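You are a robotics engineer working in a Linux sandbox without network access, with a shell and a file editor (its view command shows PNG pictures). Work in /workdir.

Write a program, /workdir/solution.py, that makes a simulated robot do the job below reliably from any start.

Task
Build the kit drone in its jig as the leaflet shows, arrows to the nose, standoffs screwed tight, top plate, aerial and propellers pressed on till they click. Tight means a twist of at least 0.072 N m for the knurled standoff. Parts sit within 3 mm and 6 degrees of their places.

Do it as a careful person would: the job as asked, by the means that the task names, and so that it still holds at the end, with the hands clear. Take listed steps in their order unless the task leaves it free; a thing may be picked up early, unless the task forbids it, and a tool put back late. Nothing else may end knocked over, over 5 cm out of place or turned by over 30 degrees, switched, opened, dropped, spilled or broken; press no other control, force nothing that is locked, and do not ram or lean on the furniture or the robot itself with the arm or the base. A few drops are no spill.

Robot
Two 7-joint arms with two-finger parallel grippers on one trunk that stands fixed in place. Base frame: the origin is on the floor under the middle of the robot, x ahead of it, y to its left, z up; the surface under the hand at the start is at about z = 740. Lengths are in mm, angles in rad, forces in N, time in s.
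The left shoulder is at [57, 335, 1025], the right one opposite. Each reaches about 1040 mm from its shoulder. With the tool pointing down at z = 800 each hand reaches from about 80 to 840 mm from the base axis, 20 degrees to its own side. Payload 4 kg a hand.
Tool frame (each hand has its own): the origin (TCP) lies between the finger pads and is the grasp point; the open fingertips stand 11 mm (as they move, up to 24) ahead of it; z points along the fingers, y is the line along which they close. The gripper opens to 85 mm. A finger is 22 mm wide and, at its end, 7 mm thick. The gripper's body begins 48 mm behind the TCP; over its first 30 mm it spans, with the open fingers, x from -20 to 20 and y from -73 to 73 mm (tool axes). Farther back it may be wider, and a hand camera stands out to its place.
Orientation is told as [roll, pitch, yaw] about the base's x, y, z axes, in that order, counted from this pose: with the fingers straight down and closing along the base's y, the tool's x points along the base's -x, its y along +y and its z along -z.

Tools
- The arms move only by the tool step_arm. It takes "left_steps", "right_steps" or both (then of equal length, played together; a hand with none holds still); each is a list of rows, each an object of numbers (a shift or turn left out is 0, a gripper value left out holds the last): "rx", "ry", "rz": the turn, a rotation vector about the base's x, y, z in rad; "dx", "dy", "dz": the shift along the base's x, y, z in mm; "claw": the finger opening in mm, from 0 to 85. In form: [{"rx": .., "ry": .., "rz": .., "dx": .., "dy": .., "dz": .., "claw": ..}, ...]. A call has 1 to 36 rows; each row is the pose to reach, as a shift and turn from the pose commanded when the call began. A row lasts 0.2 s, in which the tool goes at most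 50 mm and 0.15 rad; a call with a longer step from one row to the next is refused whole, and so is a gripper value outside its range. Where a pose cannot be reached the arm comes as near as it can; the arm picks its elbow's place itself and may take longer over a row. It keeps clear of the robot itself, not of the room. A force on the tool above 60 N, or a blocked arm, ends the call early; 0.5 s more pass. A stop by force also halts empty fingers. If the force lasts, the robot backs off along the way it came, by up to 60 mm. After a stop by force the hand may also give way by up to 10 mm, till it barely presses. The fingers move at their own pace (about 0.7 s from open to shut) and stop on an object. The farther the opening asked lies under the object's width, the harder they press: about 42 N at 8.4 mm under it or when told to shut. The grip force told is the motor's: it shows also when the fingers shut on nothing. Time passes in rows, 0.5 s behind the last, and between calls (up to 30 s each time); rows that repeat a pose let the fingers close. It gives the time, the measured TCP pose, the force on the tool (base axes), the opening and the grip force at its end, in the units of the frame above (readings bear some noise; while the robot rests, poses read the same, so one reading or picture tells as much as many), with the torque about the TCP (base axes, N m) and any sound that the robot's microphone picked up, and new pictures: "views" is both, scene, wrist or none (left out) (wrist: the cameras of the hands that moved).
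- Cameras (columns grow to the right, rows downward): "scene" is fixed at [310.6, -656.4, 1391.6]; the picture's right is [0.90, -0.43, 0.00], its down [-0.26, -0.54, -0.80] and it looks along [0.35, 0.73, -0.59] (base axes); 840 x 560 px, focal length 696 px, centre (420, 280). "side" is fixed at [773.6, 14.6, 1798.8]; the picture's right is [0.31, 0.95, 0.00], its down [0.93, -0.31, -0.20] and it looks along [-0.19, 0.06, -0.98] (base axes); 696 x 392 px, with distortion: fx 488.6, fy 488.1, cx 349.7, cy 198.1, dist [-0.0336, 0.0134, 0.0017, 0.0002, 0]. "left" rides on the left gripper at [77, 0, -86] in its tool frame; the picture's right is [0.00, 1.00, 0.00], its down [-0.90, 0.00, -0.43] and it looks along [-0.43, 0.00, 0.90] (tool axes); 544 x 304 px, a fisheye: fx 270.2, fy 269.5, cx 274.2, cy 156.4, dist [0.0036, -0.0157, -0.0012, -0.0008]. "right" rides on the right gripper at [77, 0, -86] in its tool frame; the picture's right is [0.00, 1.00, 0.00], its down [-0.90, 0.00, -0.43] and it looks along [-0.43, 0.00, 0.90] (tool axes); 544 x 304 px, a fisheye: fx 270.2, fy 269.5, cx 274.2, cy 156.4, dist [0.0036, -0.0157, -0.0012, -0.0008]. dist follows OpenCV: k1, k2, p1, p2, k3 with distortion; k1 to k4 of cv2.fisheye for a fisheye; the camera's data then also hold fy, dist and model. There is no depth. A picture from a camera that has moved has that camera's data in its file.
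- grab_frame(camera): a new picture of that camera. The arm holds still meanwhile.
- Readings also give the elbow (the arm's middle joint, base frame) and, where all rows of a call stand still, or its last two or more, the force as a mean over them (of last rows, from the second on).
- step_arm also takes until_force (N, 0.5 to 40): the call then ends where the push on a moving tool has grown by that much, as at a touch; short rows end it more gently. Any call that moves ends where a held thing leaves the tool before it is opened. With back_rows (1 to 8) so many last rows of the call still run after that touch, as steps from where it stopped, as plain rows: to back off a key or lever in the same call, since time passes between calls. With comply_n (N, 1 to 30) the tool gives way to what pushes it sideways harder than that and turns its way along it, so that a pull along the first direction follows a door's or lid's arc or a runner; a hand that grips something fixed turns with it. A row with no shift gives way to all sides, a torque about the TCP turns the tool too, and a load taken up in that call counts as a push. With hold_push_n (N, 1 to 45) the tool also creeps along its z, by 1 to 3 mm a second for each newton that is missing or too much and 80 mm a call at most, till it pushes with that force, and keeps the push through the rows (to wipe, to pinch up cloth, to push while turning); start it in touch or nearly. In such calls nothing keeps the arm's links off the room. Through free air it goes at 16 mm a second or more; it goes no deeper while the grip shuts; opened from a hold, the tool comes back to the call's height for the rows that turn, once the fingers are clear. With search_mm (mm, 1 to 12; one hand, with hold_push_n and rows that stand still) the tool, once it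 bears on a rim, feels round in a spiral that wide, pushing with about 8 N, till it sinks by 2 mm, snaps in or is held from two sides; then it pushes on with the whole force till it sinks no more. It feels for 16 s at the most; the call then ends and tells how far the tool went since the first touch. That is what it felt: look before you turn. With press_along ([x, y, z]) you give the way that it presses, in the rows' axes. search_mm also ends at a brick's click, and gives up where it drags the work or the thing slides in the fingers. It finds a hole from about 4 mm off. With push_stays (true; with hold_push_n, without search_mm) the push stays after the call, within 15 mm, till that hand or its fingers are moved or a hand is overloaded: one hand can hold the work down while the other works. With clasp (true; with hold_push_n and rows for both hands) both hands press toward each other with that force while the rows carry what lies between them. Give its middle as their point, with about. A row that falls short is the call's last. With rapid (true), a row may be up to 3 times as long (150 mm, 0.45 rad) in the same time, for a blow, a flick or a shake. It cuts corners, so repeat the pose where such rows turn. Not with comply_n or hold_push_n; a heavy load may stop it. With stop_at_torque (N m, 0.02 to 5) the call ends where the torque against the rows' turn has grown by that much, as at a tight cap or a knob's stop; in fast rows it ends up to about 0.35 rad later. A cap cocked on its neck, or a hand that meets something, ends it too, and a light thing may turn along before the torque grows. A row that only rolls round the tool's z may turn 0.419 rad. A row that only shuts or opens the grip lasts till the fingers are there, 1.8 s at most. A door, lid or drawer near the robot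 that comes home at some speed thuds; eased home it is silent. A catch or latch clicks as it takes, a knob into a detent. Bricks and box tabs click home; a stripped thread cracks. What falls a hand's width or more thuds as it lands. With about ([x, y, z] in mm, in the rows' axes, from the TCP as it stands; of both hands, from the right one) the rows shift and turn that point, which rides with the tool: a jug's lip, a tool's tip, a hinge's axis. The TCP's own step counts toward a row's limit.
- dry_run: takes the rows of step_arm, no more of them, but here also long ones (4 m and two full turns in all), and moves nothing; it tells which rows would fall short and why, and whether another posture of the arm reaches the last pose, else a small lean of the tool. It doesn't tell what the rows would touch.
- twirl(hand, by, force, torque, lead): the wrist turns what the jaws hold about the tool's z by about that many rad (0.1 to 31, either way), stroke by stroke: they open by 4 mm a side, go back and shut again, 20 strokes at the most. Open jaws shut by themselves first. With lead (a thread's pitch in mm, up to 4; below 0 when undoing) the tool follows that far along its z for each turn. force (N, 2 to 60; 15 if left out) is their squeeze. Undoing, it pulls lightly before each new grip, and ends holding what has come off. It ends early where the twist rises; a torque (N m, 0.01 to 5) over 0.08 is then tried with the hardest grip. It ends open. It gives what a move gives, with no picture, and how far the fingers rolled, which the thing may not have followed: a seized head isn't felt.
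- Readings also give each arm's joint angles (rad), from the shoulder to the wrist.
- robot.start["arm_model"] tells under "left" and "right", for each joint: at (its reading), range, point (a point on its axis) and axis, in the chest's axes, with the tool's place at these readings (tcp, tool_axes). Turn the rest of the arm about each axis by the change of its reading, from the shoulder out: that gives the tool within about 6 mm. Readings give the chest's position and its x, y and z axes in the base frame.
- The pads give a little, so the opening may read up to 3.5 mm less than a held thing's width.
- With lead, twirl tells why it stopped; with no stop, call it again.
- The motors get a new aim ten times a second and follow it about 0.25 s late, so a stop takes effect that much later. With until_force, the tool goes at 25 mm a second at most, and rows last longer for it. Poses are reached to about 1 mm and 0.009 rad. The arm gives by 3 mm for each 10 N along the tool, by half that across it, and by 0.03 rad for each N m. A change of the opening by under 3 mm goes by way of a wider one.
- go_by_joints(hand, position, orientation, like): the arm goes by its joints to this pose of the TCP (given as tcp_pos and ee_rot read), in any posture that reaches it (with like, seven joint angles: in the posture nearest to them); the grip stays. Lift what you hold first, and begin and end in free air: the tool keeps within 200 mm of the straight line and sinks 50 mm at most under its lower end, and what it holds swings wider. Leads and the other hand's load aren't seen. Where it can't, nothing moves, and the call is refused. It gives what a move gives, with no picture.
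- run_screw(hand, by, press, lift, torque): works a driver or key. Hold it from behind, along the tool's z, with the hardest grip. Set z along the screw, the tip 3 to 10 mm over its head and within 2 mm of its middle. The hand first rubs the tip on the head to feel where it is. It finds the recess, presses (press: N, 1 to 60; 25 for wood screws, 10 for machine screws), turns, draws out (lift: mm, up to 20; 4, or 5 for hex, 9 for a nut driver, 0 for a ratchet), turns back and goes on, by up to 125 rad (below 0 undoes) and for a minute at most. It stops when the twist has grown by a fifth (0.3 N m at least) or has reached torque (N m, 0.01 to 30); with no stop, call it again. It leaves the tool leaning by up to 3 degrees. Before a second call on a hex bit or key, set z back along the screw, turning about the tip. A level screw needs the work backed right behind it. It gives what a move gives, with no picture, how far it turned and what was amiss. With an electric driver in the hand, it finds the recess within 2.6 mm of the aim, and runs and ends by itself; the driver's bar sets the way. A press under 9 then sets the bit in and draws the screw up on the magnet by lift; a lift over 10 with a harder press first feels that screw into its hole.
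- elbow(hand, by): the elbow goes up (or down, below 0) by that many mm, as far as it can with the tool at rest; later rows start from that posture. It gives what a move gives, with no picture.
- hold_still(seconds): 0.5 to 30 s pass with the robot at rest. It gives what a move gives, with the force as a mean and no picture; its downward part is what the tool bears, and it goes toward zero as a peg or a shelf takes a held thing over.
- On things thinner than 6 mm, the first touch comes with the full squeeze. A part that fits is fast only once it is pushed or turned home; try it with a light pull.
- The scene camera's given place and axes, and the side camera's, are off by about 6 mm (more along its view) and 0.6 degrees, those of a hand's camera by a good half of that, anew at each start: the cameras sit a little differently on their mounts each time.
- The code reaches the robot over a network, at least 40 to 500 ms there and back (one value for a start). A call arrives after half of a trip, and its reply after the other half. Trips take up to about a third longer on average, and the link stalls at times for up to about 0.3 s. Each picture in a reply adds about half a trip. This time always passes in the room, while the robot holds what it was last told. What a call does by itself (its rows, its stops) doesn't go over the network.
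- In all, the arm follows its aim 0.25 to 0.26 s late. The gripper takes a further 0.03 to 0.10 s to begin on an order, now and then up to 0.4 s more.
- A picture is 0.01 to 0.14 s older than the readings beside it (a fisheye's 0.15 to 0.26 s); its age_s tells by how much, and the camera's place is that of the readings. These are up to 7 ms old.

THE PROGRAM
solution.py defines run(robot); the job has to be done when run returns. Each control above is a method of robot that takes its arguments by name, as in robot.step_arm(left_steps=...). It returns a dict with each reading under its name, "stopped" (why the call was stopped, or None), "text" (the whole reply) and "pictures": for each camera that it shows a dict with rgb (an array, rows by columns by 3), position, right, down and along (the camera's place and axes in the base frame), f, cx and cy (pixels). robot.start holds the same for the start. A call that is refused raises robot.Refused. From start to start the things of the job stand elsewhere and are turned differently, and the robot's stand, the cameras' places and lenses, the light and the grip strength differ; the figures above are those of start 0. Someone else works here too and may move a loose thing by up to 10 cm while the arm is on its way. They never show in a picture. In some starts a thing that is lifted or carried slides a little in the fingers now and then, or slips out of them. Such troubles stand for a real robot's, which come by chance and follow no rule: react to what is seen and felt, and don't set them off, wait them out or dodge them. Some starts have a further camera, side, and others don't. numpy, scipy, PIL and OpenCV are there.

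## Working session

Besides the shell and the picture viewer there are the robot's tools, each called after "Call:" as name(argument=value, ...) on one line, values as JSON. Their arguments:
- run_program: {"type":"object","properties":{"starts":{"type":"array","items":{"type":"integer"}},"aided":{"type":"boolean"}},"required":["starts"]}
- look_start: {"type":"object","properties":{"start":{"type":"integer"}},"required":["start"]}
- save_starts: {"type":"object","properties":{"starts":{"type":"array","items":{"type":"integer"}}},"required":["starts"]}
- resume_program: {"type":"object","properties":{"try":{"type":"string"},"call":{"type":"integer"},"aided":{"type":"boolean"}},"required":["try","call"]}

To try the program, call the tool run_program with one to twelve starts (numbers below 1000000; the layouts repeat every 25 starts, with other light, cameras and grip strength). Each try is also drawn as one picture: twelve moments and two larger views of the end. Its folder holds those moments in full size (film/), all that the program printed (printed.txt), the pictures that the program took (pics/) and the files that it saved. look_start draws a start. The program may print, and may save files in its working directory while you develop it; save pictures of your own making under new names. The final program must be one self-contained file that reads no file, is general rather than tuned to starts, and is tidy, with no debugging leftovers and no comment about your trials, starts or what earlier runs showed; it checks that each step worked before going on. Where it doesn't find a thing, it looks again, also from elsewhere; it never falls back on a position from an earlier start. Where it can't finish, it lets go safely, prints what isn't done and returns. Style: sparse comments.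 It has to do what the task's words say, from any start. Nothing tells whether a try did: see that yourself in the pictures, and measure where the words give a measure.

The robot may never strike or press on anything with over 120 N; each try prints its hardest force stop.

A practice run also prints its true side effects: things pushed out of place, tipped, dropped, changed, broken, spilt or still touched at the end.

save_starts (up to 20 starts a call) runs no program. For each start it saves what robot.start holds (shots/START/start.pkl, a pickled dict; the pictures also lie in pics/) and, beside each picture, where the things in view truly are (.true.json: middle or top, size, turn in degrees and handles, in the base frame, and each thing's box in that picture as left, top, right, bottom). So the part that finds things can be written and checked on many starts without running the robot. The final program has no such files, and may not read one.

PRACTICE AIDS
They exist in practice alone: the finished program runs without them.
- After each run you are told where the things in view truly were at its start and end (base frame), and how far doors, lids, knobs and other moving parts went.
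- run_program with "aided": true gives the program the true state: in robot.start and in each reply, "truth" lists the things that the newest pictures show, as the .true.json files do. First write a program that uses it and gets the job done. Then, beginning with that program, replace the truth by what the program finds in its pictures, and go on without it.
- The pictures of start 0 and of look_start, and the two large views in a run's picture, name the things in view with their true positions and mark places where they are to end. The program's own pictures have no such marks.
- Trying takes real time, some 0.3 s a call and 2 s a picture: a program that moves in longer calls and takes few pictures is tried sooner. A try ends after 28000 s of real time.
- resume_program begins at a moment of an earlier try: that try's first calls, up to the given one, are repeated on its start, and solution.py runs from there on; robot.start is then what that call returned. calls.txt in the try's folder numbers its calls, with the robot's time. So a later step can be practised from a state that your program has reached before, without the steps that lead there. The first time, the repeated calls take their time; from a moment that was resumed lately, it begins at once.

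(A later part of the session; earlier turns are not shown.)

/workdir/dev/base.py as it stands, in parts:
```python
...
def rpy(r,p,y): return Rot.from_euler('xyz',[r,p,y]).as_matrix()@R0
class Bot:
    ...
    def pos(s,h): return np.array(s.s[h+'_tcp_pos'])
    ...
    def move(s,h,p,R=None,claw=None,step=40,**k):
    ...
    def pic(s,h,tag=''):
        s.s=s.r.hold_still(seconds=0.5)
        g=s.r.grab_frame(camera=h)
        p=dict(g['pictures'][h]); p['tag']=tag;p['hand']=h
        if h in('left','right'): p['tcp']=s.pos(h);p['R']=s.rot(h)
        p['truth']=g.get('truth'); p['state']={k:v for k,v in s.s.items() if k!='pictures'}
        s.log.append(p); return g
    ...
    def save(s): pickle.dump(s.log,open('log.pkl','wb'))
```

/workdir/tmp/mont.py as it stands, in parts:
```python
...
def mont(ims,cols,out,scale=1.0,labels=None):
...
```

View /workdir/tmp/a.png

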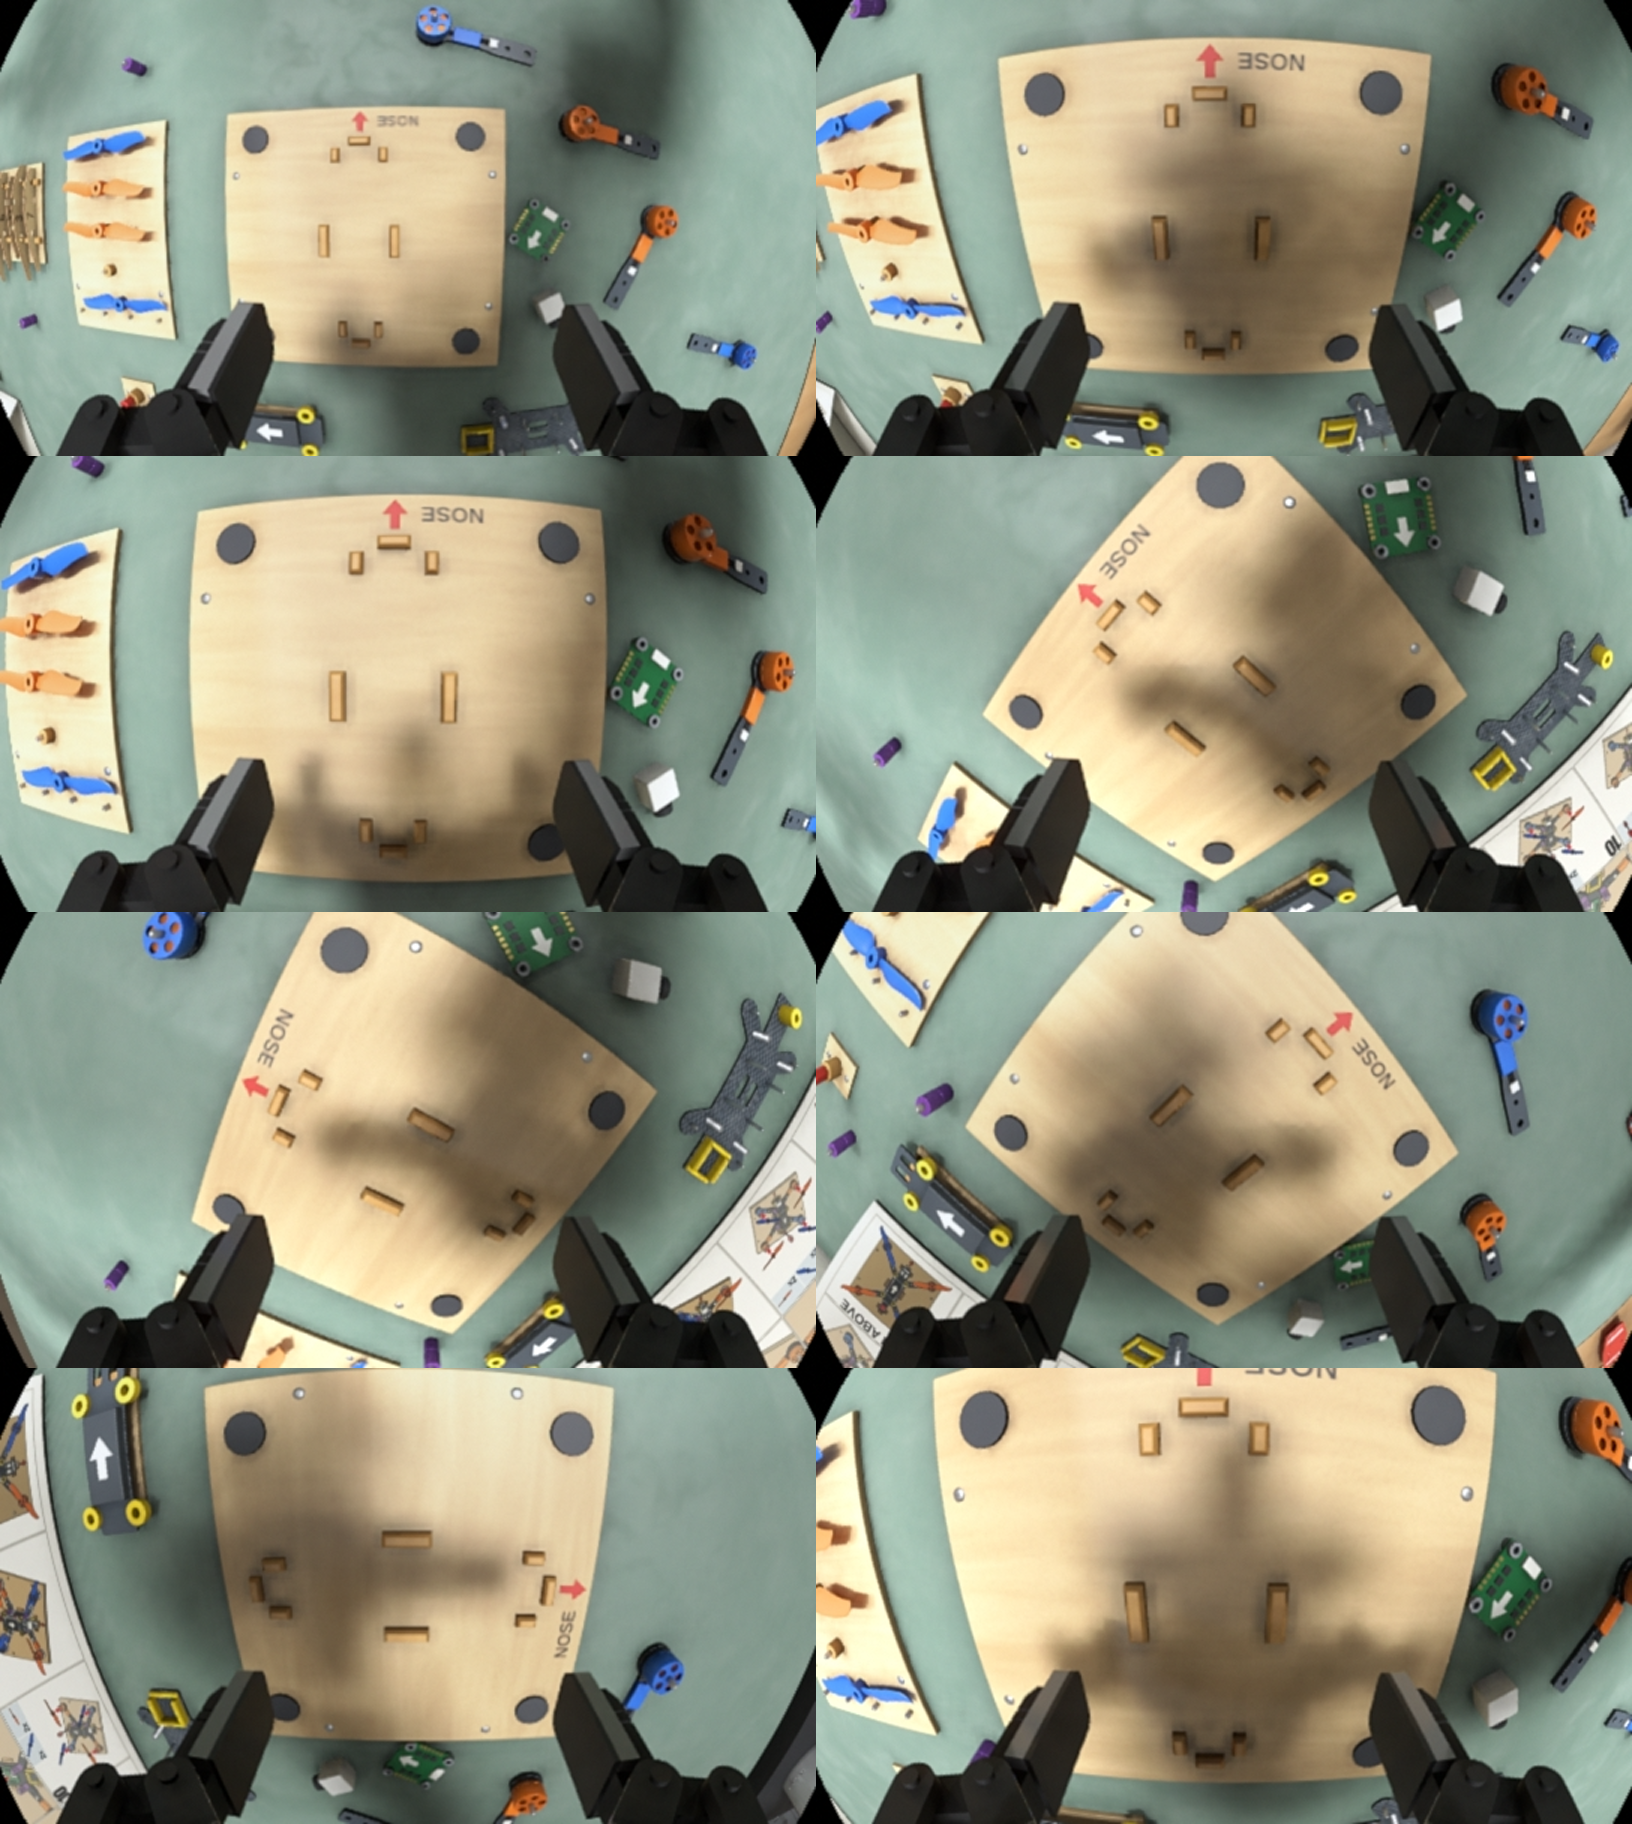

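View /workdir/tmp/b.png

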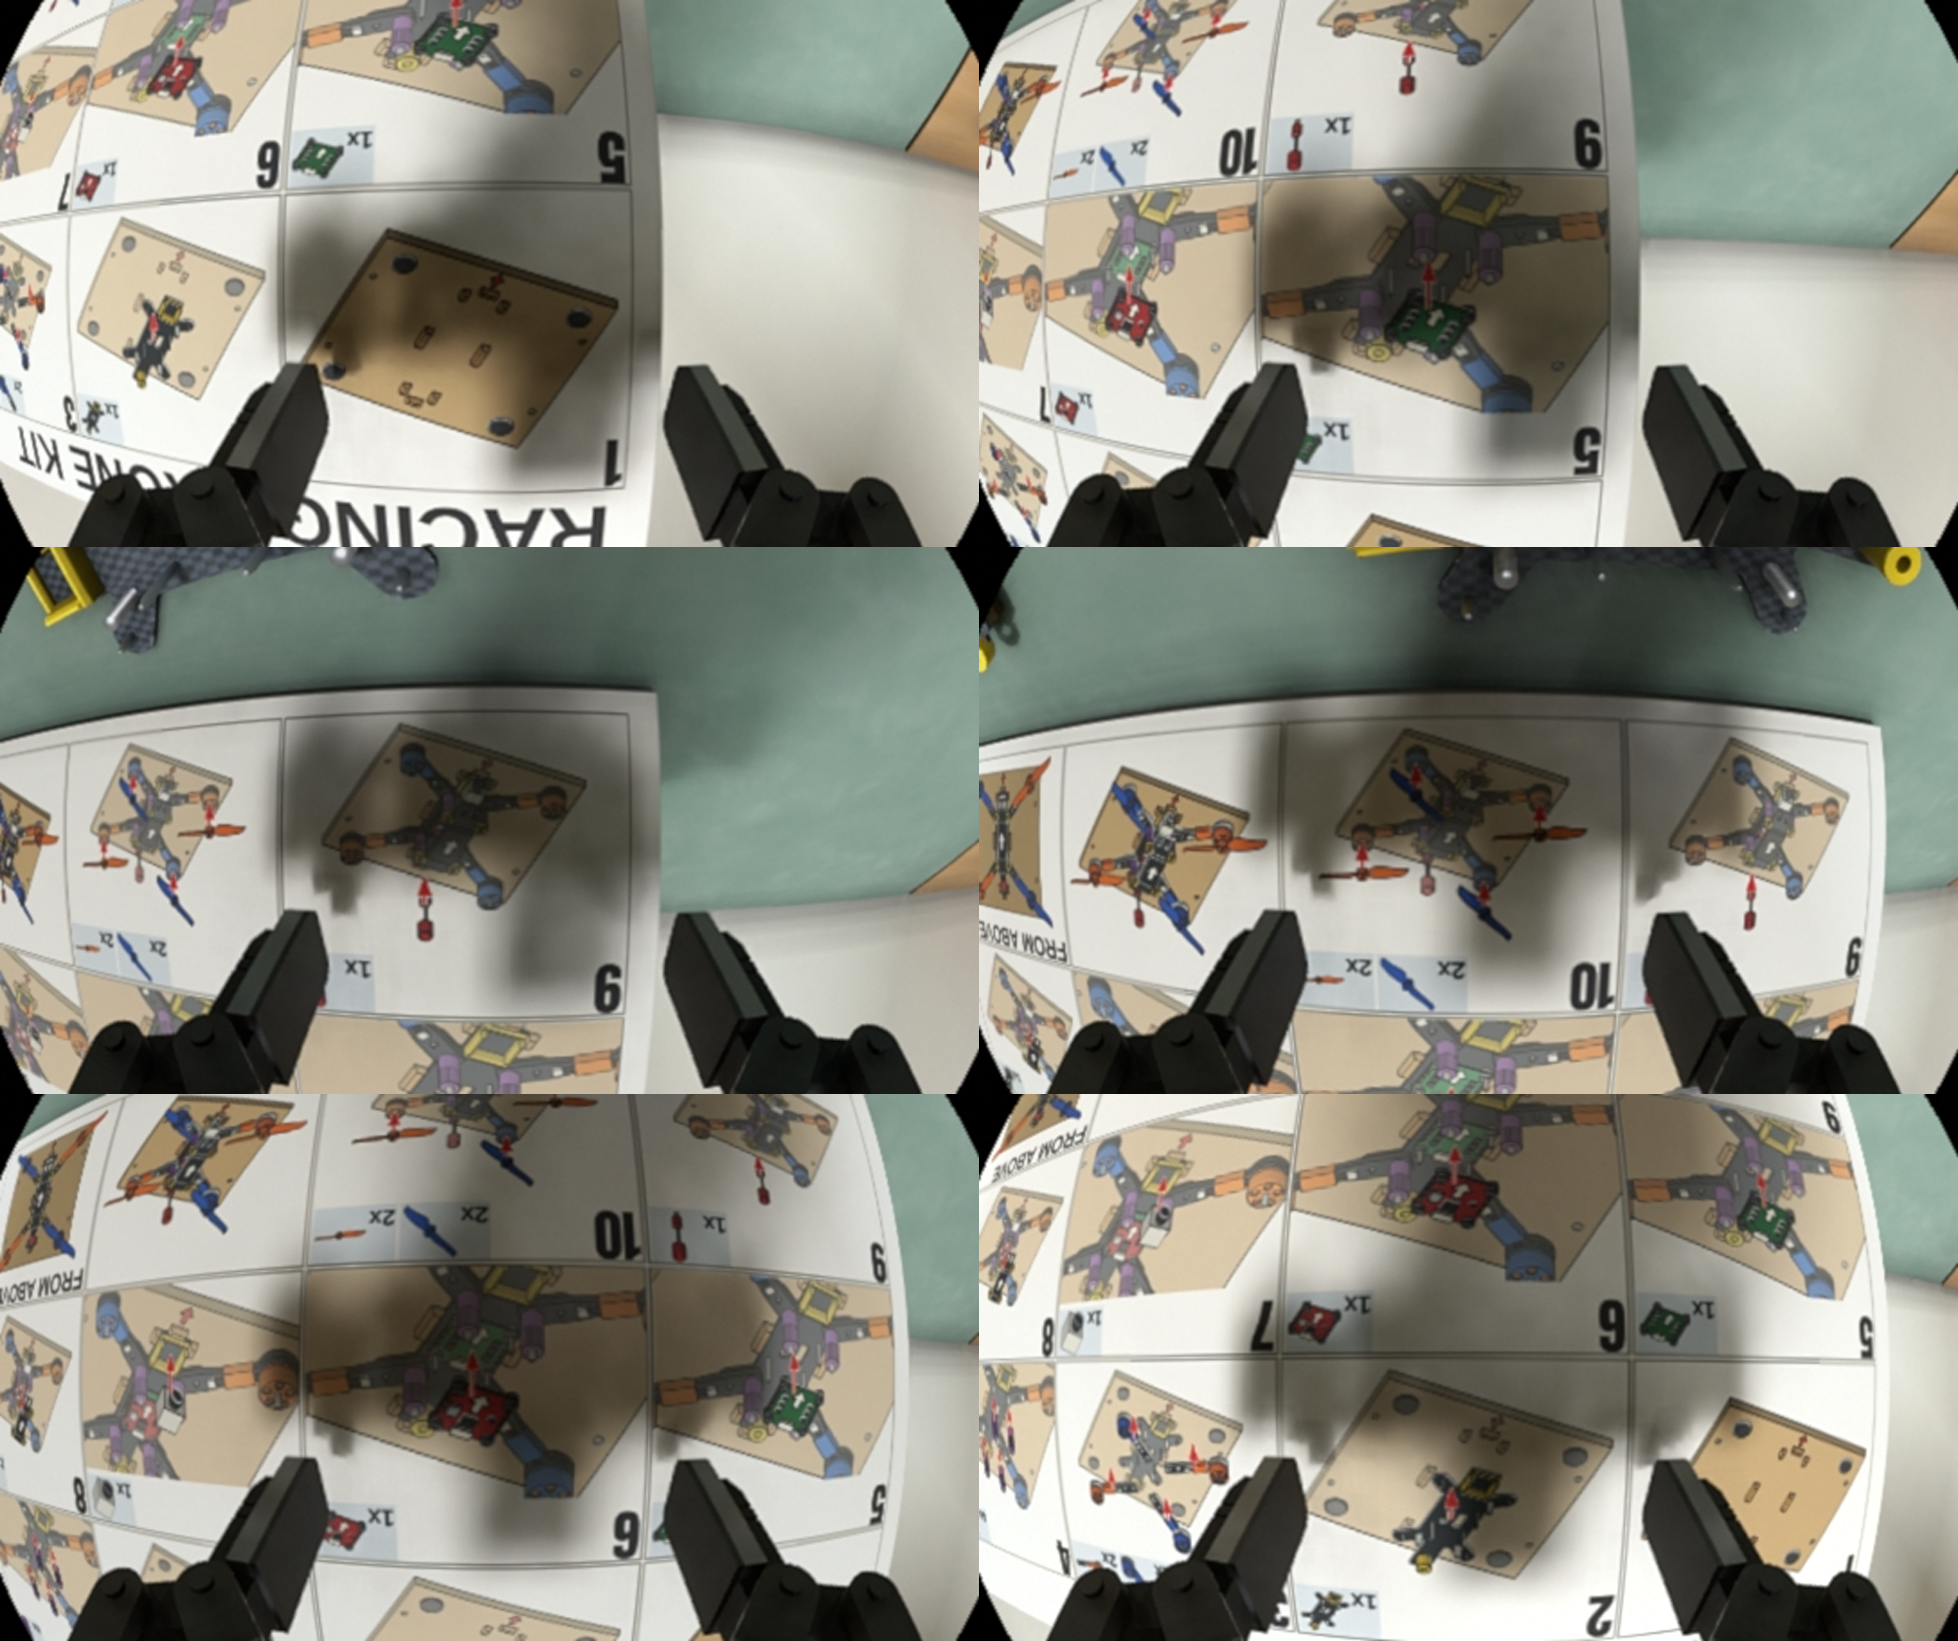

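View /workdir/tmp/c.png

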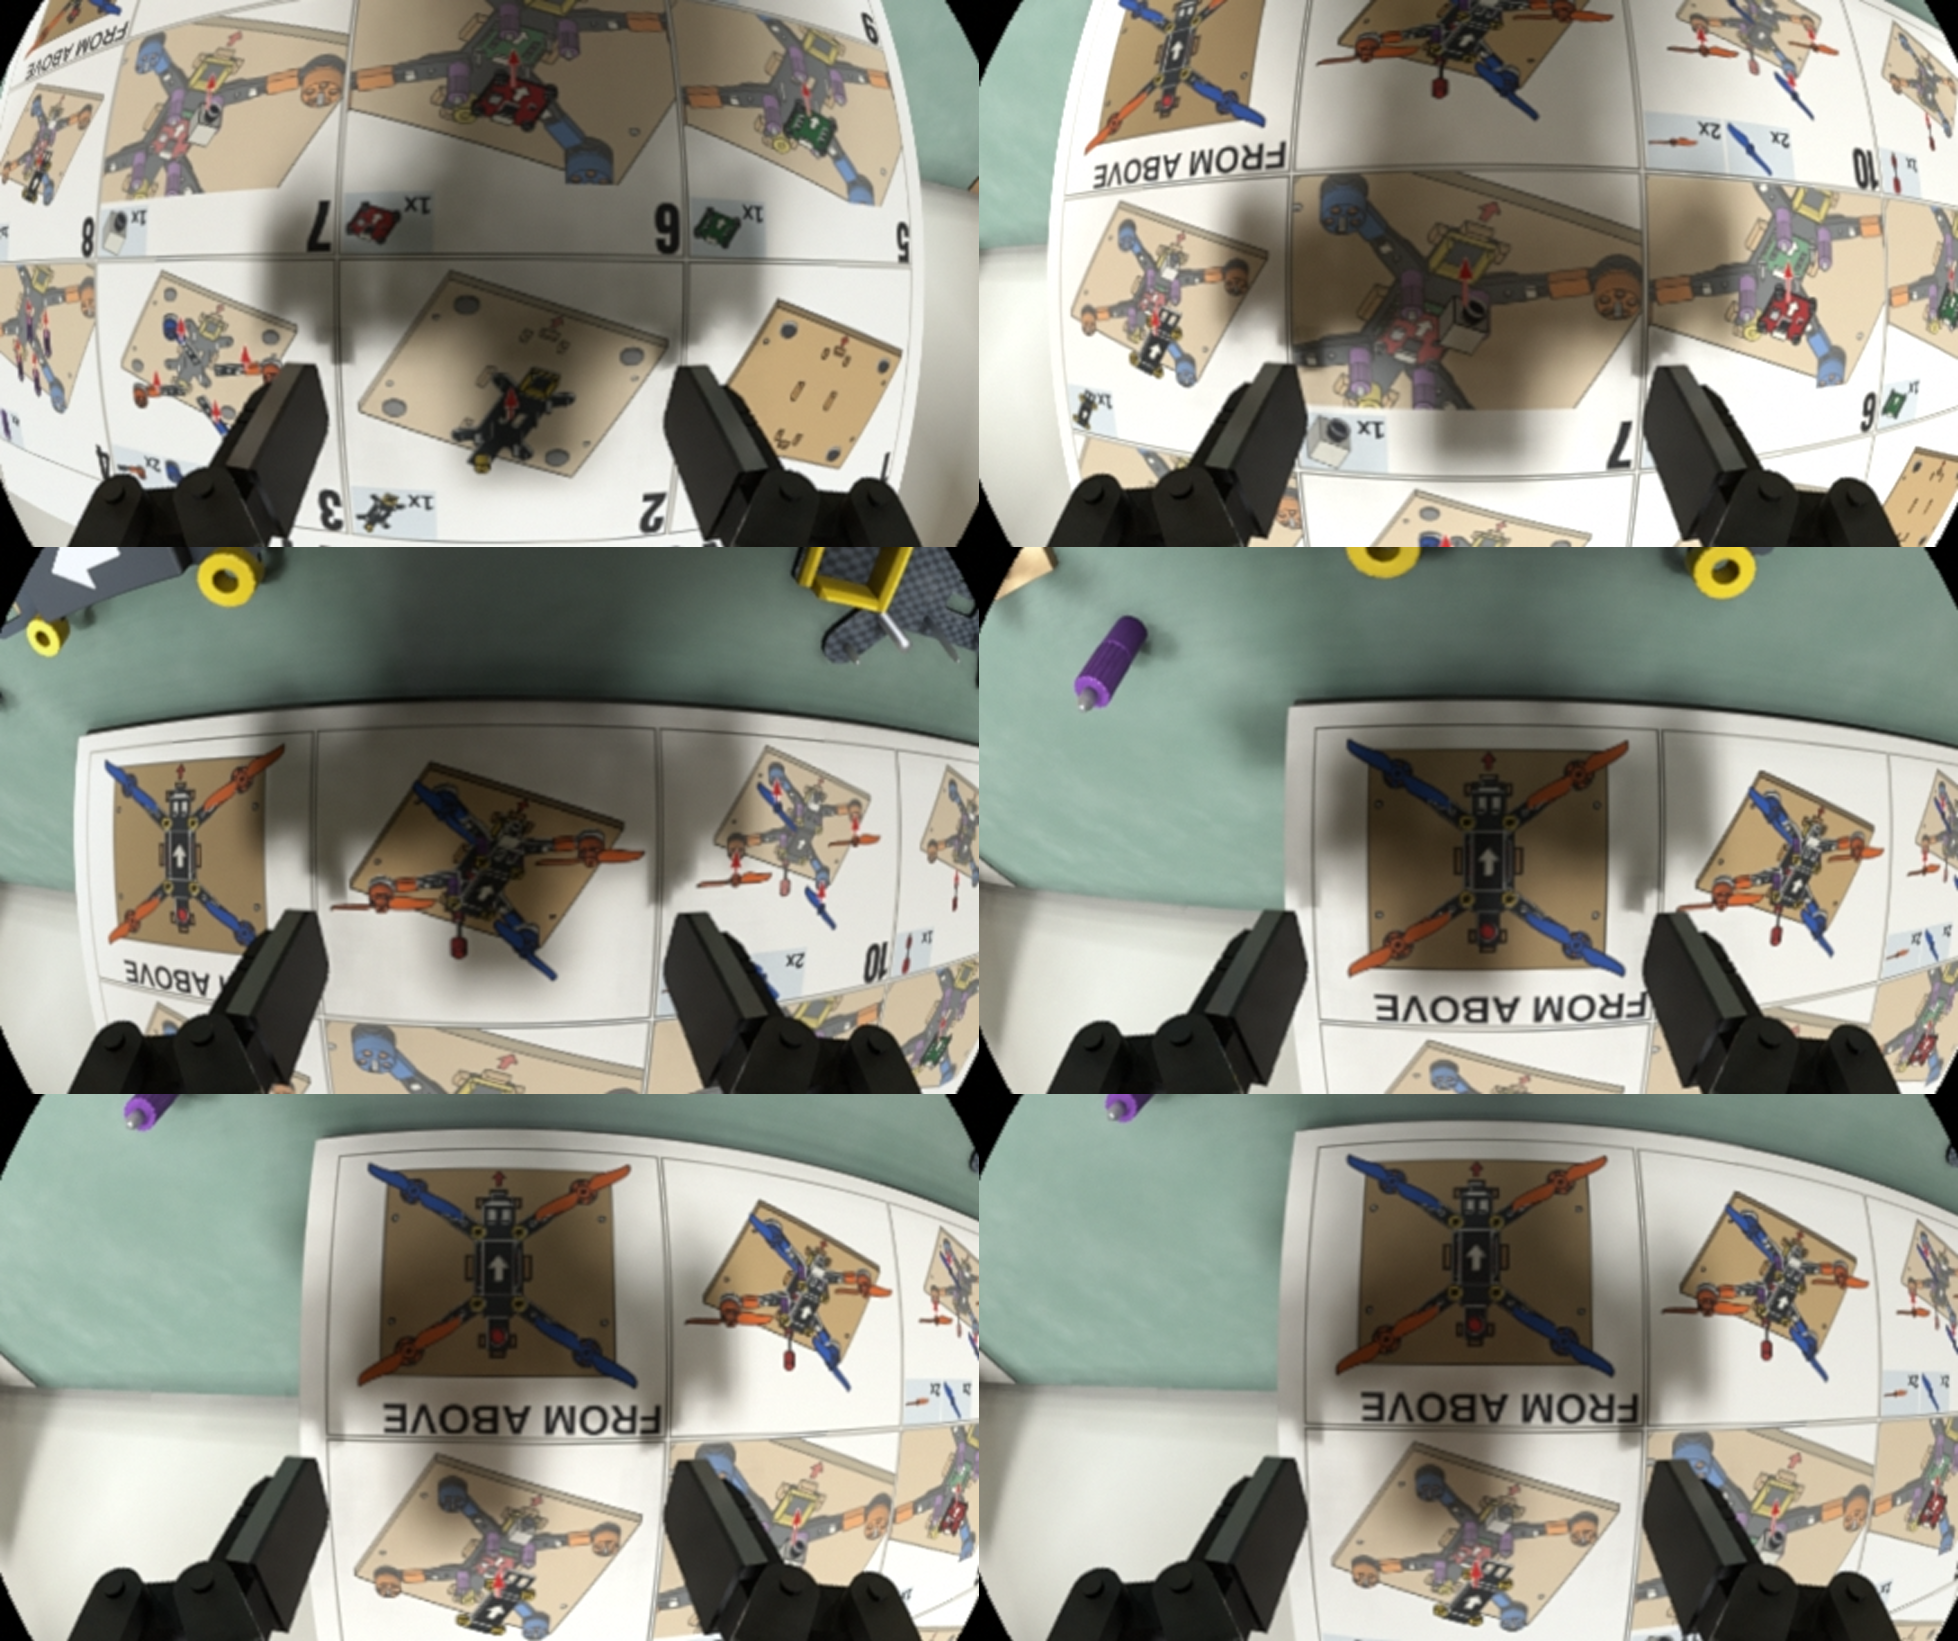

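```bash
cd /workdir; cat > dev/cam.py <<'E'
import numpy as np,cv2,pickle
from scipy.spatial.transform import Rotation as Rot
from scipy.optimize import least_squares
class Cam:
    def __init__(s,p,corr=None):
        s.p=p; s.rgb=p['rgb']; s.o0=np.array(p['position'],float)
        s.A0=Rot.from_matrix(np.c_[p['right'],p['down'],p['along']]).as_matrix()
        s.k=np.array(p['dist']); s.set(np.zeros(9) if corr is None else corr)
    def set(s,c):
        c=np.r_[c,np.zeros(10-len(c))]
        s.o=s.o0+s.A0@c[:3]; s.A=s.A0@Rot.from_rotvec(c[3:6]).as_matrix()
        s.f=np.array([s.p['f'],s.p['fy']])*(1+c[6]); s.c=np.array([s.p['cx'],s.p['cy']])+c[7:9]; s.k=np.array(s.p['dist'])+[c[9],0,0,0]
    def proj(s,P):
        q=(np.asarray(P,float)-s.o)@s.A; r=np.hypot(q[...,0],q[...,1])+1e-9; t=np.arctan2(r,q[...,2]); t2=t*t;k=s.k
        d=t*(1+t2*(k[0]+t2*(k[1]+t2*(k[2]+t2*k[3]))))
        return q[...,:2]*(d/r)[...,None]*s.f+s.c
    def ray(s,uv):
        m=(np.asarray(uv,float)-s.c)/s.f; d=np.linalg.norm(m,axis=-1)+1e-9; t=d.copy();k=s.k
        for _ in range(12):
            t2=t*t; t=d/(1+t2*(k[0]+t2*(k[1]+t2*(k[2]+t2*k[3]))))
        return np.concatenate([m*(np.sin(t)/d)[...,None],np.cos(t)[...,None]],-1)@s.A.T
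    def hit(s,uv,z):
        d=s.ray(uv); return s.o+d*((z-s.o[2])/d[...,2])[...,None]
    def rect(s,c,hx,hy,res,yaw=0,R=None,interp=cv2.INTER_CUBIC):
        if R is None: R=Rot.from_euler('z',yaw).as_matrix()
        X,Y=np.meshgrid(np.arange(-hx,hx+1e-6,res),np.arange(hy,-hy-1e-6,-res))
        P=np.array(c,float)+np.stack([X,Y,0*X],-1)@R.T
        uv=s.proj(P).astype(np.float32)
        return cv2.remap(s.rgb,uv[...,0],uv[...,1],interp),P
    def samp(s,P):
        uv=s.proj(P).astype(np.float32)
        return cv2.remap(s.rgb.astype(np.float32),uv[...,0],uv[...,1],cv2.INTER_CUBIC)
def disc(cam,c,r=9):
    c=np.array(c,float)
    a=np.linspace(0,2*np.pi,48,endpoint=False);U=np.c_[np.cos(a),np.sin(a),0*a]
    for w in(7,4,2.5,2.5):
        t=np.linspace(r-w,r+w,61)
        I=cam.samp(c+U[:,None]*t[None,:,None])[...,0]
        lo=I[:,:5].mean(1);hi=I[:,-5:].mean(1)
        ok=(hi>lo*1.5)&(lo>30)
        if ok.sum()<36: return None
        e=t[0]+np.clip((hi[:,None]-I)/(hi-lo+1e-6)[:,None],0,1).mean(1)*2*w
        x=np.linalg.lstsq(np.c_[U[ok,:2],np.ones(ok.sum())],e[ok],rcond=None)[0]
        res=(np.c_[U[ok,:2],np.ones(ok.sum())]@x-e[ok]).std()
        c[:2]+=x[:2]
    if res>.25: return None
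    return c,x[2],res
def calib(L,D,n=6,z=750,verbose=True):
    obs=[];C=[Cam(p) for p in L]
    for i,c in enumerate(C):
        for j,d in enumerate(D):
            r=disc(c,[*d,z])
            if r: obs.append((i,j,c.proj(r[0]),r[1]))
    def f(x):
        for c in C: c.set(x[9:])
        return np.concatenate([C[i].proj([x[2*j],x[2*j+1],x[8]])-uv for i,j,uv,_ in obs])
    r=least_squares(f,np.r_[np.ravel(D),z,np.zeros(n)],x_scale='jac')
    sd=np.sqrt(np.diag(np.linalg.inv(r.jac.T@r.jac)))*r.fun.std()
    np.set_printoptions(suppress=True,precision=4,linewidth=150)
    if verbose: print(len(obs),'rms',r.fun.std(),'r',np.mean([o[3] for o in obs]));print(r.x[:9]);print(r.x[9:]);print(sd[8:])
    return r.x[9:],r.x[:9]
E
python3 - <<'E'
import sys;sys.path.insert(0,'dev')
from cam import *
L=pickle.load(open('runs/003_start0/log.pkl','rb'))
for p in L[:8]:
    c=Cam(p);print((p['R'].T@(c.o-p['tcp'])).round(2),Rot.from_matrix(p['R'].T@c.A).as_rotvec().round(4))
D=[(529,163),(529,-2),(687,-2),(687,163)]
for n in(0,6,7,9,10): calib(L[:8],D,n)
E
```

```text
[ 77.45  -0.17 -86.02] [-0.3504 -0.3507  1.542 ]
[ 77.24  -0.61 -86.23] [-0.3502 -0.35    1.5421]
[ 76.87  -0.22 -86.21] [-0.3482 -0.3509  1.5415]
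[ 77.27  -0.44 -86.37] [-0.3505 -0.3494  1.5418]
[ 76.87  -0.83 -86.42] [-0.3507 -0.3479  1.5408]
[ 77.4    0.19 -86.15] [-0.3482 -0.3498  1.5415]
[ 77.07   0.54 -86.55] [-0.3479 -0.3489  1.5423]
[ 7.713e+01  8.000e-02 -8.645e+01] [-0.3493 -0.3497  1.5421]Traceback (most recent call last):
  File "<stdin>", line 7, in <module>
  File "/workdir/dev/cam.py", line 57, in calib
    r=least_squares(f,np.r_[np.ravel(D),z,np.zeros(n)],x_scale='jac')
    return func(*args, **kwargs)
    vector_fun = VectorFunction(
        fun_wrapped,
    ...<6 lines>...
        workers=workers
    )
    self._update_fun()
    ~~~~~~~~~~~~~~~~^^
    self.f = self.fun_wrapped(xp_copy(self.x))
             ~~~~~~~~~~~~~~~~^^^^^^^^^^^^^^^^^
    return np.atleast_1d(self.fun(x))
                         ~~~~~~~~^^^
    return self.f(x, *self.args, **self.kwargs)
           ~~~~~~^^^^^^^^^^^^^^^^^^^^^^^^^^^^^^
  File "/workdir/dev/cam.py", line 56, in f
    return np.concatenate([C[i].proj([x[2*j],x[2*j+1],x[8]])-uv for i,j,uv,_ in obs])
           ~~~~~~~~~~~~~~^^^^^^^^^^^^^^^^^^^^^^^^^^^^^^^^^^^^^^^^^^^^^^^^^^^^^^^^^^^^
ValueError: need at least one array to concatenate
```

```bash
cd /workdir; cat >> dev/cam.py <<'E'
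def finddiscs(p,c,z=750):
    im,P=Cam(p).rect([*c,z],130,130,.5)
    g=im[...,0].astype(np.float32);bg=cv2.medianBlur(im[...,0],81).astype(np.float32)
    n,lab,st,ce=cv2.connectedComponentsWithStats((g<.6*bg).astype(np.uint8))
    return [P[int(ce[i,1]),int(ce[i,0]),:2] for i in range(1,n) if 600<st[i,4]<2000 and .7<st[i,4]/st[i,2]/st[i,3]<.85 and .8<st[i,2]/st[i,3]<1.2 and not print(st[i])]
E
python3 - <<'E'
import sys;sys.path.insert(0,'dev')
from cam import *
L=pickle.load(open('runs/003_start0/log.pkl','rb'))
D=finddiscs(L[6],(608,80));print(D)
for n in(0,6,7,9,10): calib(L[:8],D,n)
print('from tcp')
for p in L[:8]:
    A=p['R']@Rot.from_rotvec([-.3495,-.3498,1.5418]).as_matrix()
    p['position']=p['tcp']+p['R']@[77.2,0,-86.3];p['right'],p['down'],p['along']=A.T
calib(L[:8],D,6)
E
```

```text
[  78  427   47   45 1623]
[ 402  428   46   45 1625]
[array([528. , -14.5]), array([690., -15.])]Traceback (most recent call last):
  File "<stdin>", line 5, in <module>
  File "/workdir/dev/cam.py", line 57, in calib
    r=least_squares(f,np.r_[np.ravel(D),z,np.zeros(n)],x_scale='jac')
    return func(*args, **kwargs)
    vector_fun = VectorFunction(
        fun_wrapped,
    ...<6 lines>...
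        workers=workers
    )
    self._update_fun()
    ~~~~~~~~~~~~~~~~^^
    self.f = self.fun_wrapped(xp_copy(self.x))
             ~~~~~~~~~~~~~~~~^^^^^^^^^^^^^^^^^
    return np.atleast_1d(self.fun(x))
                         ~~~~~~~~^^^
    return self.f(x, *self.args, **self.kwargs)
           ~~~~~~^^^^^^^^^^^^^^^^^^^^^^^^^^^^^^
  File "/workdir/dev/cam.py", line 56, in f
    return np.concatenate([C[i].proj([x[2*j],x[2*j+1],x[8]])-uv for i,j,uv,_ in obs])
           ~~~~~~~~~~~~~~^^^^^^^^^^^^^^^^^^^^^^^^^^^^^^^^^^^^^^^^^^^^^^^^^^^^^^^^^^^^
ValueError: need at least one array to concatenate
```

```bash
cd /workdir; sed -i 's/def disc(cam,c,r=9)/def disc(cam,c,r=11.3)/' dev/cam.py
python3 - <<'E'
import sys;sys.path.insert(0,'dev')
from cam import *
L=pickle.load(open('runs/003_start0/log.pkl','rb'))
D=[(528,-14),(690,-14),(690,163),(528,163)]
for n in(0,6,7,9,10): calib(L[:8],D,n)
print('from tcp')
for p in L[:8]:
    A=p['R']@Rot.from_rotvec([-.3495,-.3498,1.5418]).as_matrix()
    p['position']=p['tcp']+p['R']@[77.2,0,-86.3];p['right'],p['down'],p['along']=A.T
calib(L[:8],D,6)
E
```

```text
Traceback (most recent call last):
  File "<stdin>", line 5, in <module>
  File "/workdir/dev/cam.py", line 58, in calib
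    sd=np.sqrt(np.diag(np.linalg.inv(r.jac.T@r.jac)))*r.fun.std()
                       ~~~~~~~~~~~~~^^^^^^^^^^^^^^^
numpy.linalg.LinAlgError: Singular matrix
```

```bash
cd /workdir; python3 - <<'E'
import sys;sys.path.insert(0,'dev');sys.path.insert(0,'tmp')
from cam import *;from mont import mont
L=pickle.load(open('runs/003_start0/log.pkl','rb'))
mont([Cam(p).rect([608,80,750],125,125,.6)[0][...,::-1] for p in (L[0],L[3],L[6])],3,'tmp/a.png')
for p in L[:8]: print(finddiscs(p,(608,80)))
E
```

```text
[  85   92   43   44 1456]
[ 404   94   44   43 1477]
[  84  427   42   44 1488]
[array([530.5, 153.5]), array([691. , 152.5]), array([530., -14.])]
[  83   87   45   46 1627]
[ 406   90   47   45 1592]
[  82  426   45   47 1636]
[array([530.5, 155.5]), array([692.5, 154. ]), array([529.5, -14. ])]
[  82   86   46   46 1622]
[  80  426   46   48 1665]
[array([530., 156.]), array([529. , -14.5])]
[ 407   89   48   46 1703]
[  83  426   44   48 1658]
[ 405  428   47   48 1665]
[array([693. , 154.5]), array([530. , -14.5]), array([692. , -15.5])]
[  84   90   45   44 1447]
[ 407   90   47   45 1687]
[ 406  429   45   48 1665]
[array([531.5, 154.5]), array([693., 154.]), array([692., -16.])]
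[  82   86   45   47 1685]
[ 405   88   46   47 1695]
[ 403  428   46   45 1625]
[array([529.5, 155.5]), array([691.5, 154.5]), array([690.5, -15. ])]
[  78  427   47   45 1623]
[ 402  428   46   45 1625]
[array([528. , -14.5]), array([690., -15.])]
[  85   81   42   49 1563]
[  80  427   45   49 1726]
[array([530.5, 158. ]), array([529. , -15.5])]
```

View /workdir/tmp/a.png

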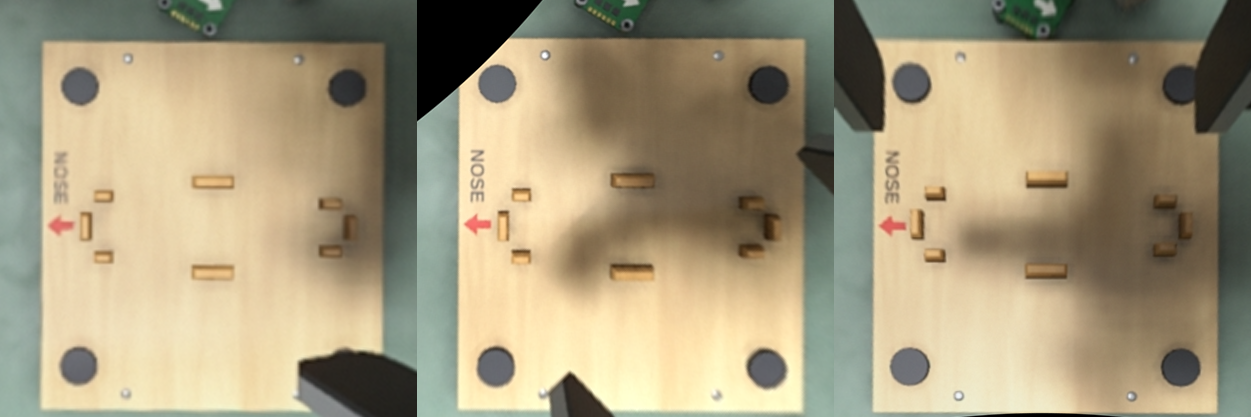

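```bash
cd /workdir; sed -i 's/if res>.25: return None/if res>.45: return None/' dev/cam.py
python3 - <<'E'
import sys;sys.path.insert(0,'dev')
from cam import *
L=pickle.load(open('runs/003_start0/log.pkl','rb'))
D=[(529,-14),(691,-14),(691,155),(530,155)]
for n in(0,6,7,9,10): calib(L[:8],D,n)
print('from tcp')
for p in L[:8]:
    A=p['R']@Rot.from_rotvec([-.3495,-.3498,1.5418]).as_matrix()
    p['position']=p['tcp']+p['R']@[77.2,0,-86.3];p['right'],p['down'],p['along']=A.T
calib(L[:8],D,6)
E
```

```text
24 rms 0.711230988701901 r 11.798486188085635
[529.5087 -14.2171 690.6468 -14.9741 691.7975 153.7988 530.3369 155.0484 751.3572]
[]
[0.4177]
24 rms 0.12846115648434547 r 11.798486188085635
[533.7003 -12.032  689.0871 -10.9973 688.0993 151.7701 532.4702 150.6676 750.3806]
[-1.512  -0.6203  8.6306 -0.0019  0.0036 -0.0114]
[0.1976 0.149  0.1569 0.3039 0.0005 0.0007 0.0019]
24 rms 0.12613302140518426 r 11.798486188085635
[533.5605 -12.4279 689.4597 -11.2058 688.2678 152.1184 532.1494 150.7819 750.4869]
[-1.64   -0.5187  8.7803 -0.0015  0.0042 -0.0124 -0.0039]
[0.2105 0.1757 0.172  0.3189 0.0006 0.0008 0.002  0.0029]
24 rms 0.12206177380728314 r 11.798486188085635
[533.2209 -12.6882 689.696  -11.5778 688.5811 152.2806 531.9428 151.0798 750.5504]
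[-2.0379 -0.8588  8.9559  0.007  -0.0026 -0.0115 -0.0077 -2.1822 -2.5391]
[0.2074 0.2832 0.3166 0.3534 0.0064 0.0048 0.002  0.0037 1.4346 1.9014]
24 rms 0.11556445736868204 r 11.798486188085635
[533.3037 -12.3811 689.3797 -11.4376 688.4099 151.9401 532.3128 150.8911 750.5629]
[-1.9666 -1.0926 11.3068  0.0103 -0.0027 -0.0104 -0.0111 -2.0916 -3.6384 -0.014 ]
[0.1972 0.3081 0.3565 1.1237 0.0071 0.0053 0.002  0.004  1.6029 2.1179 0.0062]
from tcp
24 rms 0.13294105237345122 r 11.798599547568806
[533.632  -11.1176 688.6692 -10.871  688.5045 151.4988 533.2791 151.2969 751.6493]
[-0.9616  0.4175  7.973  -0.0002  0.0014 -0.0065]
[0.2046 0.1536 0.1624 0.3139 0.0005 0.0007 0.002 ]
```

```bash
cd /workdir; cat >> dev/base.py <<'E'
    def yawto(s,h,p,yaw,pitch=0,lean=(0,0)):
        if not hasattr(s,'yaw'): s.yaw={'left':0,'right':0}
        y0=s.yaw[h]; p0=s.pos(h)
        n=int(abs(yaw-y0)/2.2)+1
        for i in range(1,n+1):
            R=Rot.from_rotvec([*lean,0]).as_matrix()@Rot.from_euler('z',y0+(yaw-y0)*i/n).as_matrix()@rpy(0,pitch,0)
            s.move(h,p0+(p-p0)*i/n,R)
        s.yaw[h]=yaw
        return R
    def look2(s,h,tgt,dist,yaw,pitch=0,off=0.,tag='',zmin=800):
        sh=np.array([60,330 if h=='left' else -330,1025.]); tgt=np.array(tgt,float)
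        u=(tgt-sh)[:2];u/=np.linalg.norm(u)
        for a in np.arange(0,.8,.03):
            lean=a*np.array([u[1],-u[0]])
            R=Rot.from_rotvec([*lean,0]).as_matrix()@Rot.from_euler('z',yaw).as_matrix()@rpy(0,pitch,0)
            d=R@np.array([-np.sin(.444-off),0,np.cos(.444-off)])
            p=tgt-d*dist-R@np.array([77,0,-86.])
            zz=min(p[2]-abs(R[2,1])*45,(tgt-d*dist)[2]-25)
            if zz<zmin: p=p+d*(zmin-zz)/d[2]
            if np.linalg.norm(p-R[:,2]*309.5-sh)<712: break
        R=s.yawto(h,p,yaw,pitch,lean)
        e=np.linalg.norm(s.pos(h)-p)
        if e>4: print('short',tag,yaw,pitch,e,s.s[h+'_joint angles'])
        return s.pic(h,tag)
E
cat dev/base.py > solution.py; cat >> solution.py <<'E'
def run(robot):
    b=Bot(robot); rng=np.random.default_rng(0); t0=time.time()
    J=np.array([611,70,750.])
    for h,o in(('left','right'),('right','left')):
        b.yawto(o,np.array([330,-480 if o=='right' else 480,1000.]),0.5)
        for yaw in np.linspace(0,4.4,22):
            b.look2(h,J+np.r_[rng.uniform(-25,25,2),0],rng.uniform(190,300),yaw,rng.uniform(-.1,.1),.12,'jig')
        print(h,b.s[h+'_joint angles'],time.time()-t0,b.s['t'])
        parts={'left':[('arm',(525,272,750)),('armb',(454,158,750)),('green',(603,207,745)),('cam',(665,219,750)),('red',(337,306,745))],
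               'right':[('so',(456,-140,756)),('prop',(546,-170,760))]}[h]
        for k,(n,p) in enumerate(parts):
            for yaw in (4.2,2.9,1.6,.2)[::-1 if k%2 else 1]:
                b.look2(h,p,135,yaw,0,.3,n)
                b.look2(h,p,110,yaw,-.55,.15,n)
        b.yawto(h,np.array([640,100 if h=='left' else -100,900.]),.2)
        for n,p in {'left':[('bot',(782,226,745))],'right':[('top',(776,-20,758)),('aer',(771,-165,784))]}[h]:
            for yaw,pitch in((0,-.5),(0,0),(.8,0),(1.5,0)):
                b.look2(h,p,140,yaw,pitch,.3,n,zmin=800 if n!='aer' else 845)
            b.yawto(h,np.array([640,100 if h=='left' else -100,900.]),.2)
    b.save()
    print(time.time()-t0)
E
```

```text
(no output)
```

Call:
run_program(starts=[0], aided=true)

```text
start 0: the program ran to its end; ended at 398 s after 344 calls; force stops 0; side effects: none; picture: runs/004_start0/film.png
truly, at the start (base frame, mm): bottom plate middle [782.0, 226.0, 751.0], turned 4.0 degrees; motor arm middle [525.0, 272.0, 756.0], turned -100.0 degrees; motor arm middle [454.0, 158.0, 756.0], turned -103.0 degrees; motor arm middle [624.0, 299.0, 756.0], turned 152.0 degrees; motor arm middle [720.0, 422.0, 756.0], turned 74.0 degrees; motor board middle [603.0, 207.0, 744.0], turned 59.0 degrees; flight controller middle [337.0, 306.0, 744.0], turned 11.0 degrees; flight camera middle [665.0, 219.0, 749.0], turned 116.0 degrees; knurled standoff middle [710.0, -337.0, 756.0], turned -71.0 degrees; knurled standoff middle [709.0, -63.0, 756.0], turned -155.0 degrees; knurled standoff middle [456.0, -140.0, 756.0], turned 129.0 degrees; knurled standoff middle [818.0, -128.0, 756.0], turned -158.0 degrees; top plate middle [776.0, -20.0, 756.0], turned 0.0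 degrees; plug-in aerial middle [771.0, -165.0, 784.0], turned -90.0 degrees; push-on propeller middle [565.0, -170.0, 761.0], turned -90.0 degrees; push-on propeller middle [527.0, -170.0, 761.0], turned -90.0 degrees
truly, at the end (base frame, mm): bottom plate middle [782.0, 226.0, 751.0], turned 4.0 degrees; motor arm middle [525.0, 272.0, 756.0], turned -100.0 degrees; motor arm middle [454.0, 158.0, 756.0], turned -103.0 degrees; motor arm middle [624.0, 299.0, 756.0], turned 152.0 degrees; motor arm middle [720.0, 422.0, 756.0], turned 74.0 degrees; motor board middle [603.0, 207.0, 744.0], turned 59.0 degrees; flight controller middle [337.0, 306.0, 744.0], turned 11.0 degrees; flight camera middle [665.0, 219.0, 749.0], turned 116.0 degrees; knurled standoff middle [710.0, -337.0, 756.0], turned -71.0 degrees; knurled standoff middle [709.0, -63.0, 756.0], turned -155.0 degrees; knurled standoff middle [456.0, -140.0, 756.0], turned 129.0 degrees; knurled standoff middle [818.0, -128.0, 756.0], turned -158.0 degrees; top plate middle [776.0, -20.0, 756.0], turned 0.0 degrees; plug-in aerial middle [771.0, -165.0, 784.0], turned -90.0 degrees; push-on propeller middle [565.0, -170.0, 761.0], turned -90.0 degrees; push-on propeller middle [527.0, -170.0, 761.0], turned -90.0 degrees
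ig 2.5142857142857142 -0.052126111401409575 4.238024218074032 [0.326, 0.857, -0.286, 0.955, 0.216, 1.408, 0.063]
left [0.562, 0.808, 0.188, 1.054, -0.054, 1.306, -1.677] 38.303051710128784 63.4
short red 4.2 0 4.1060529632322 [0.377, 0.396, 0.136, 2.447, -0.206, 0.304, -1.114]
short red 0.2 -0.55 21.292629856101602 [-0.578, 0.716, -1.052, 2.529, 1.716, 0.74, 1.038]
short jig 0.0 0.09358523798492929 6.927684022203504 [0.393, 1.126, -1.072, 0.606, 0.864, 1.682, 2.222]
short jig 1.2571428571428571 0.002551744652415616 41.062639413873505 [0.278, 1.407, -1.911, 0.881, 1.669, 1.861, 3.06]
short jig 1.4666666666666668 -0.08666199824657972 60.86536554725762 [0.278, 1.407, -1.909, 0.883, 1.669, 1.861, 3.06]
short jig 1.6761904761904762 0.0124463684456914 40.054495145565454 [0.278, 1.407, -1.909, 0.883, 1.669, 1.861, 3.06]
short jig 1.8857142857142857 -0.05482611431653513 41.005419089848125 [0.278, 1.407, -1.909, 0.883, 1.669, 1.861, 3.06]
short jig 2.0952380952380953 0.01081810043465356 7.649902148940068 [0.278, 1.407, -1.909, 0.883, 1.669, 1.861, 3.06]
short jig 2.304761904761905 -0.017420731463821462 51.02067254277179 [0.278, 1.407, -1.909, 0.883, 1.669, 1.861, 3.06]
short jig 2.5142857142857142 -0.026119117781663828 55.2305824806145 [0.278, 1.407, -1.909, 0.883, 1.669, 1.861, 3.06]
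short jig 2.723809523809524 -0.07090529236269366 43.205061543673 [0.278, 1.407, -1.909, 0.883, 1.669, 1.861, 3.06]
short jig 2.9333333333333336 0.0645412560363004 72.05374555724447 [0.278, 1.407, -1.909, 0.883, 1.669, 1.861, 3.06]
short jig 3.142857142857143 -0.026990768448345873 70.14737820039353 [0.278, 1.407, -1.909, 0.883, 1.669, 1.861, 3.06]
short jig 3.3523809523809525 0.040530414131957265 41.84282163857979 [0.278, 1.407, -1.909, 0.883, 1.669, 1.861, 3.06]
short jig 3.561904761904762 -0.08810716967993232 57.10124805288196 [0.278, 1.407, -1.909, 0.883, 1.669, 1.861, 3.06]
short jig 3.7714285714285714 0.09529246438720892 16.7740068567273 [0.278, 1.407, -1.909, 0.883, 1.669, 1.861, 3.06]
short jig 3.980952380952381 0.07262404083786356 47.841248338404654 [0.278, 1.407, -1.909, 0.883, 1.669, 1.861, 3.06]
short jig 4.190476190476191 0.09898346963218357 46.068677017218256 [0.278, 1.407, -1.909, 0.883, 1.669, 1.861, 3.06]
right [0.304, 1.293, -1.71, 0.71, 1.473, 1.808, 0.211] 166.49167466163635 298.4
short top 0 -0.5 21.42564468066582 [0.874, 1.436, 1.667, 0.916, -1.555, 1.278, -3.061]
short top 0 0 30.175731060593794 [0.866, 1.417, 1.614, 0.911, -1.52, 1.253, -3.061]
220.1588683128357
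```

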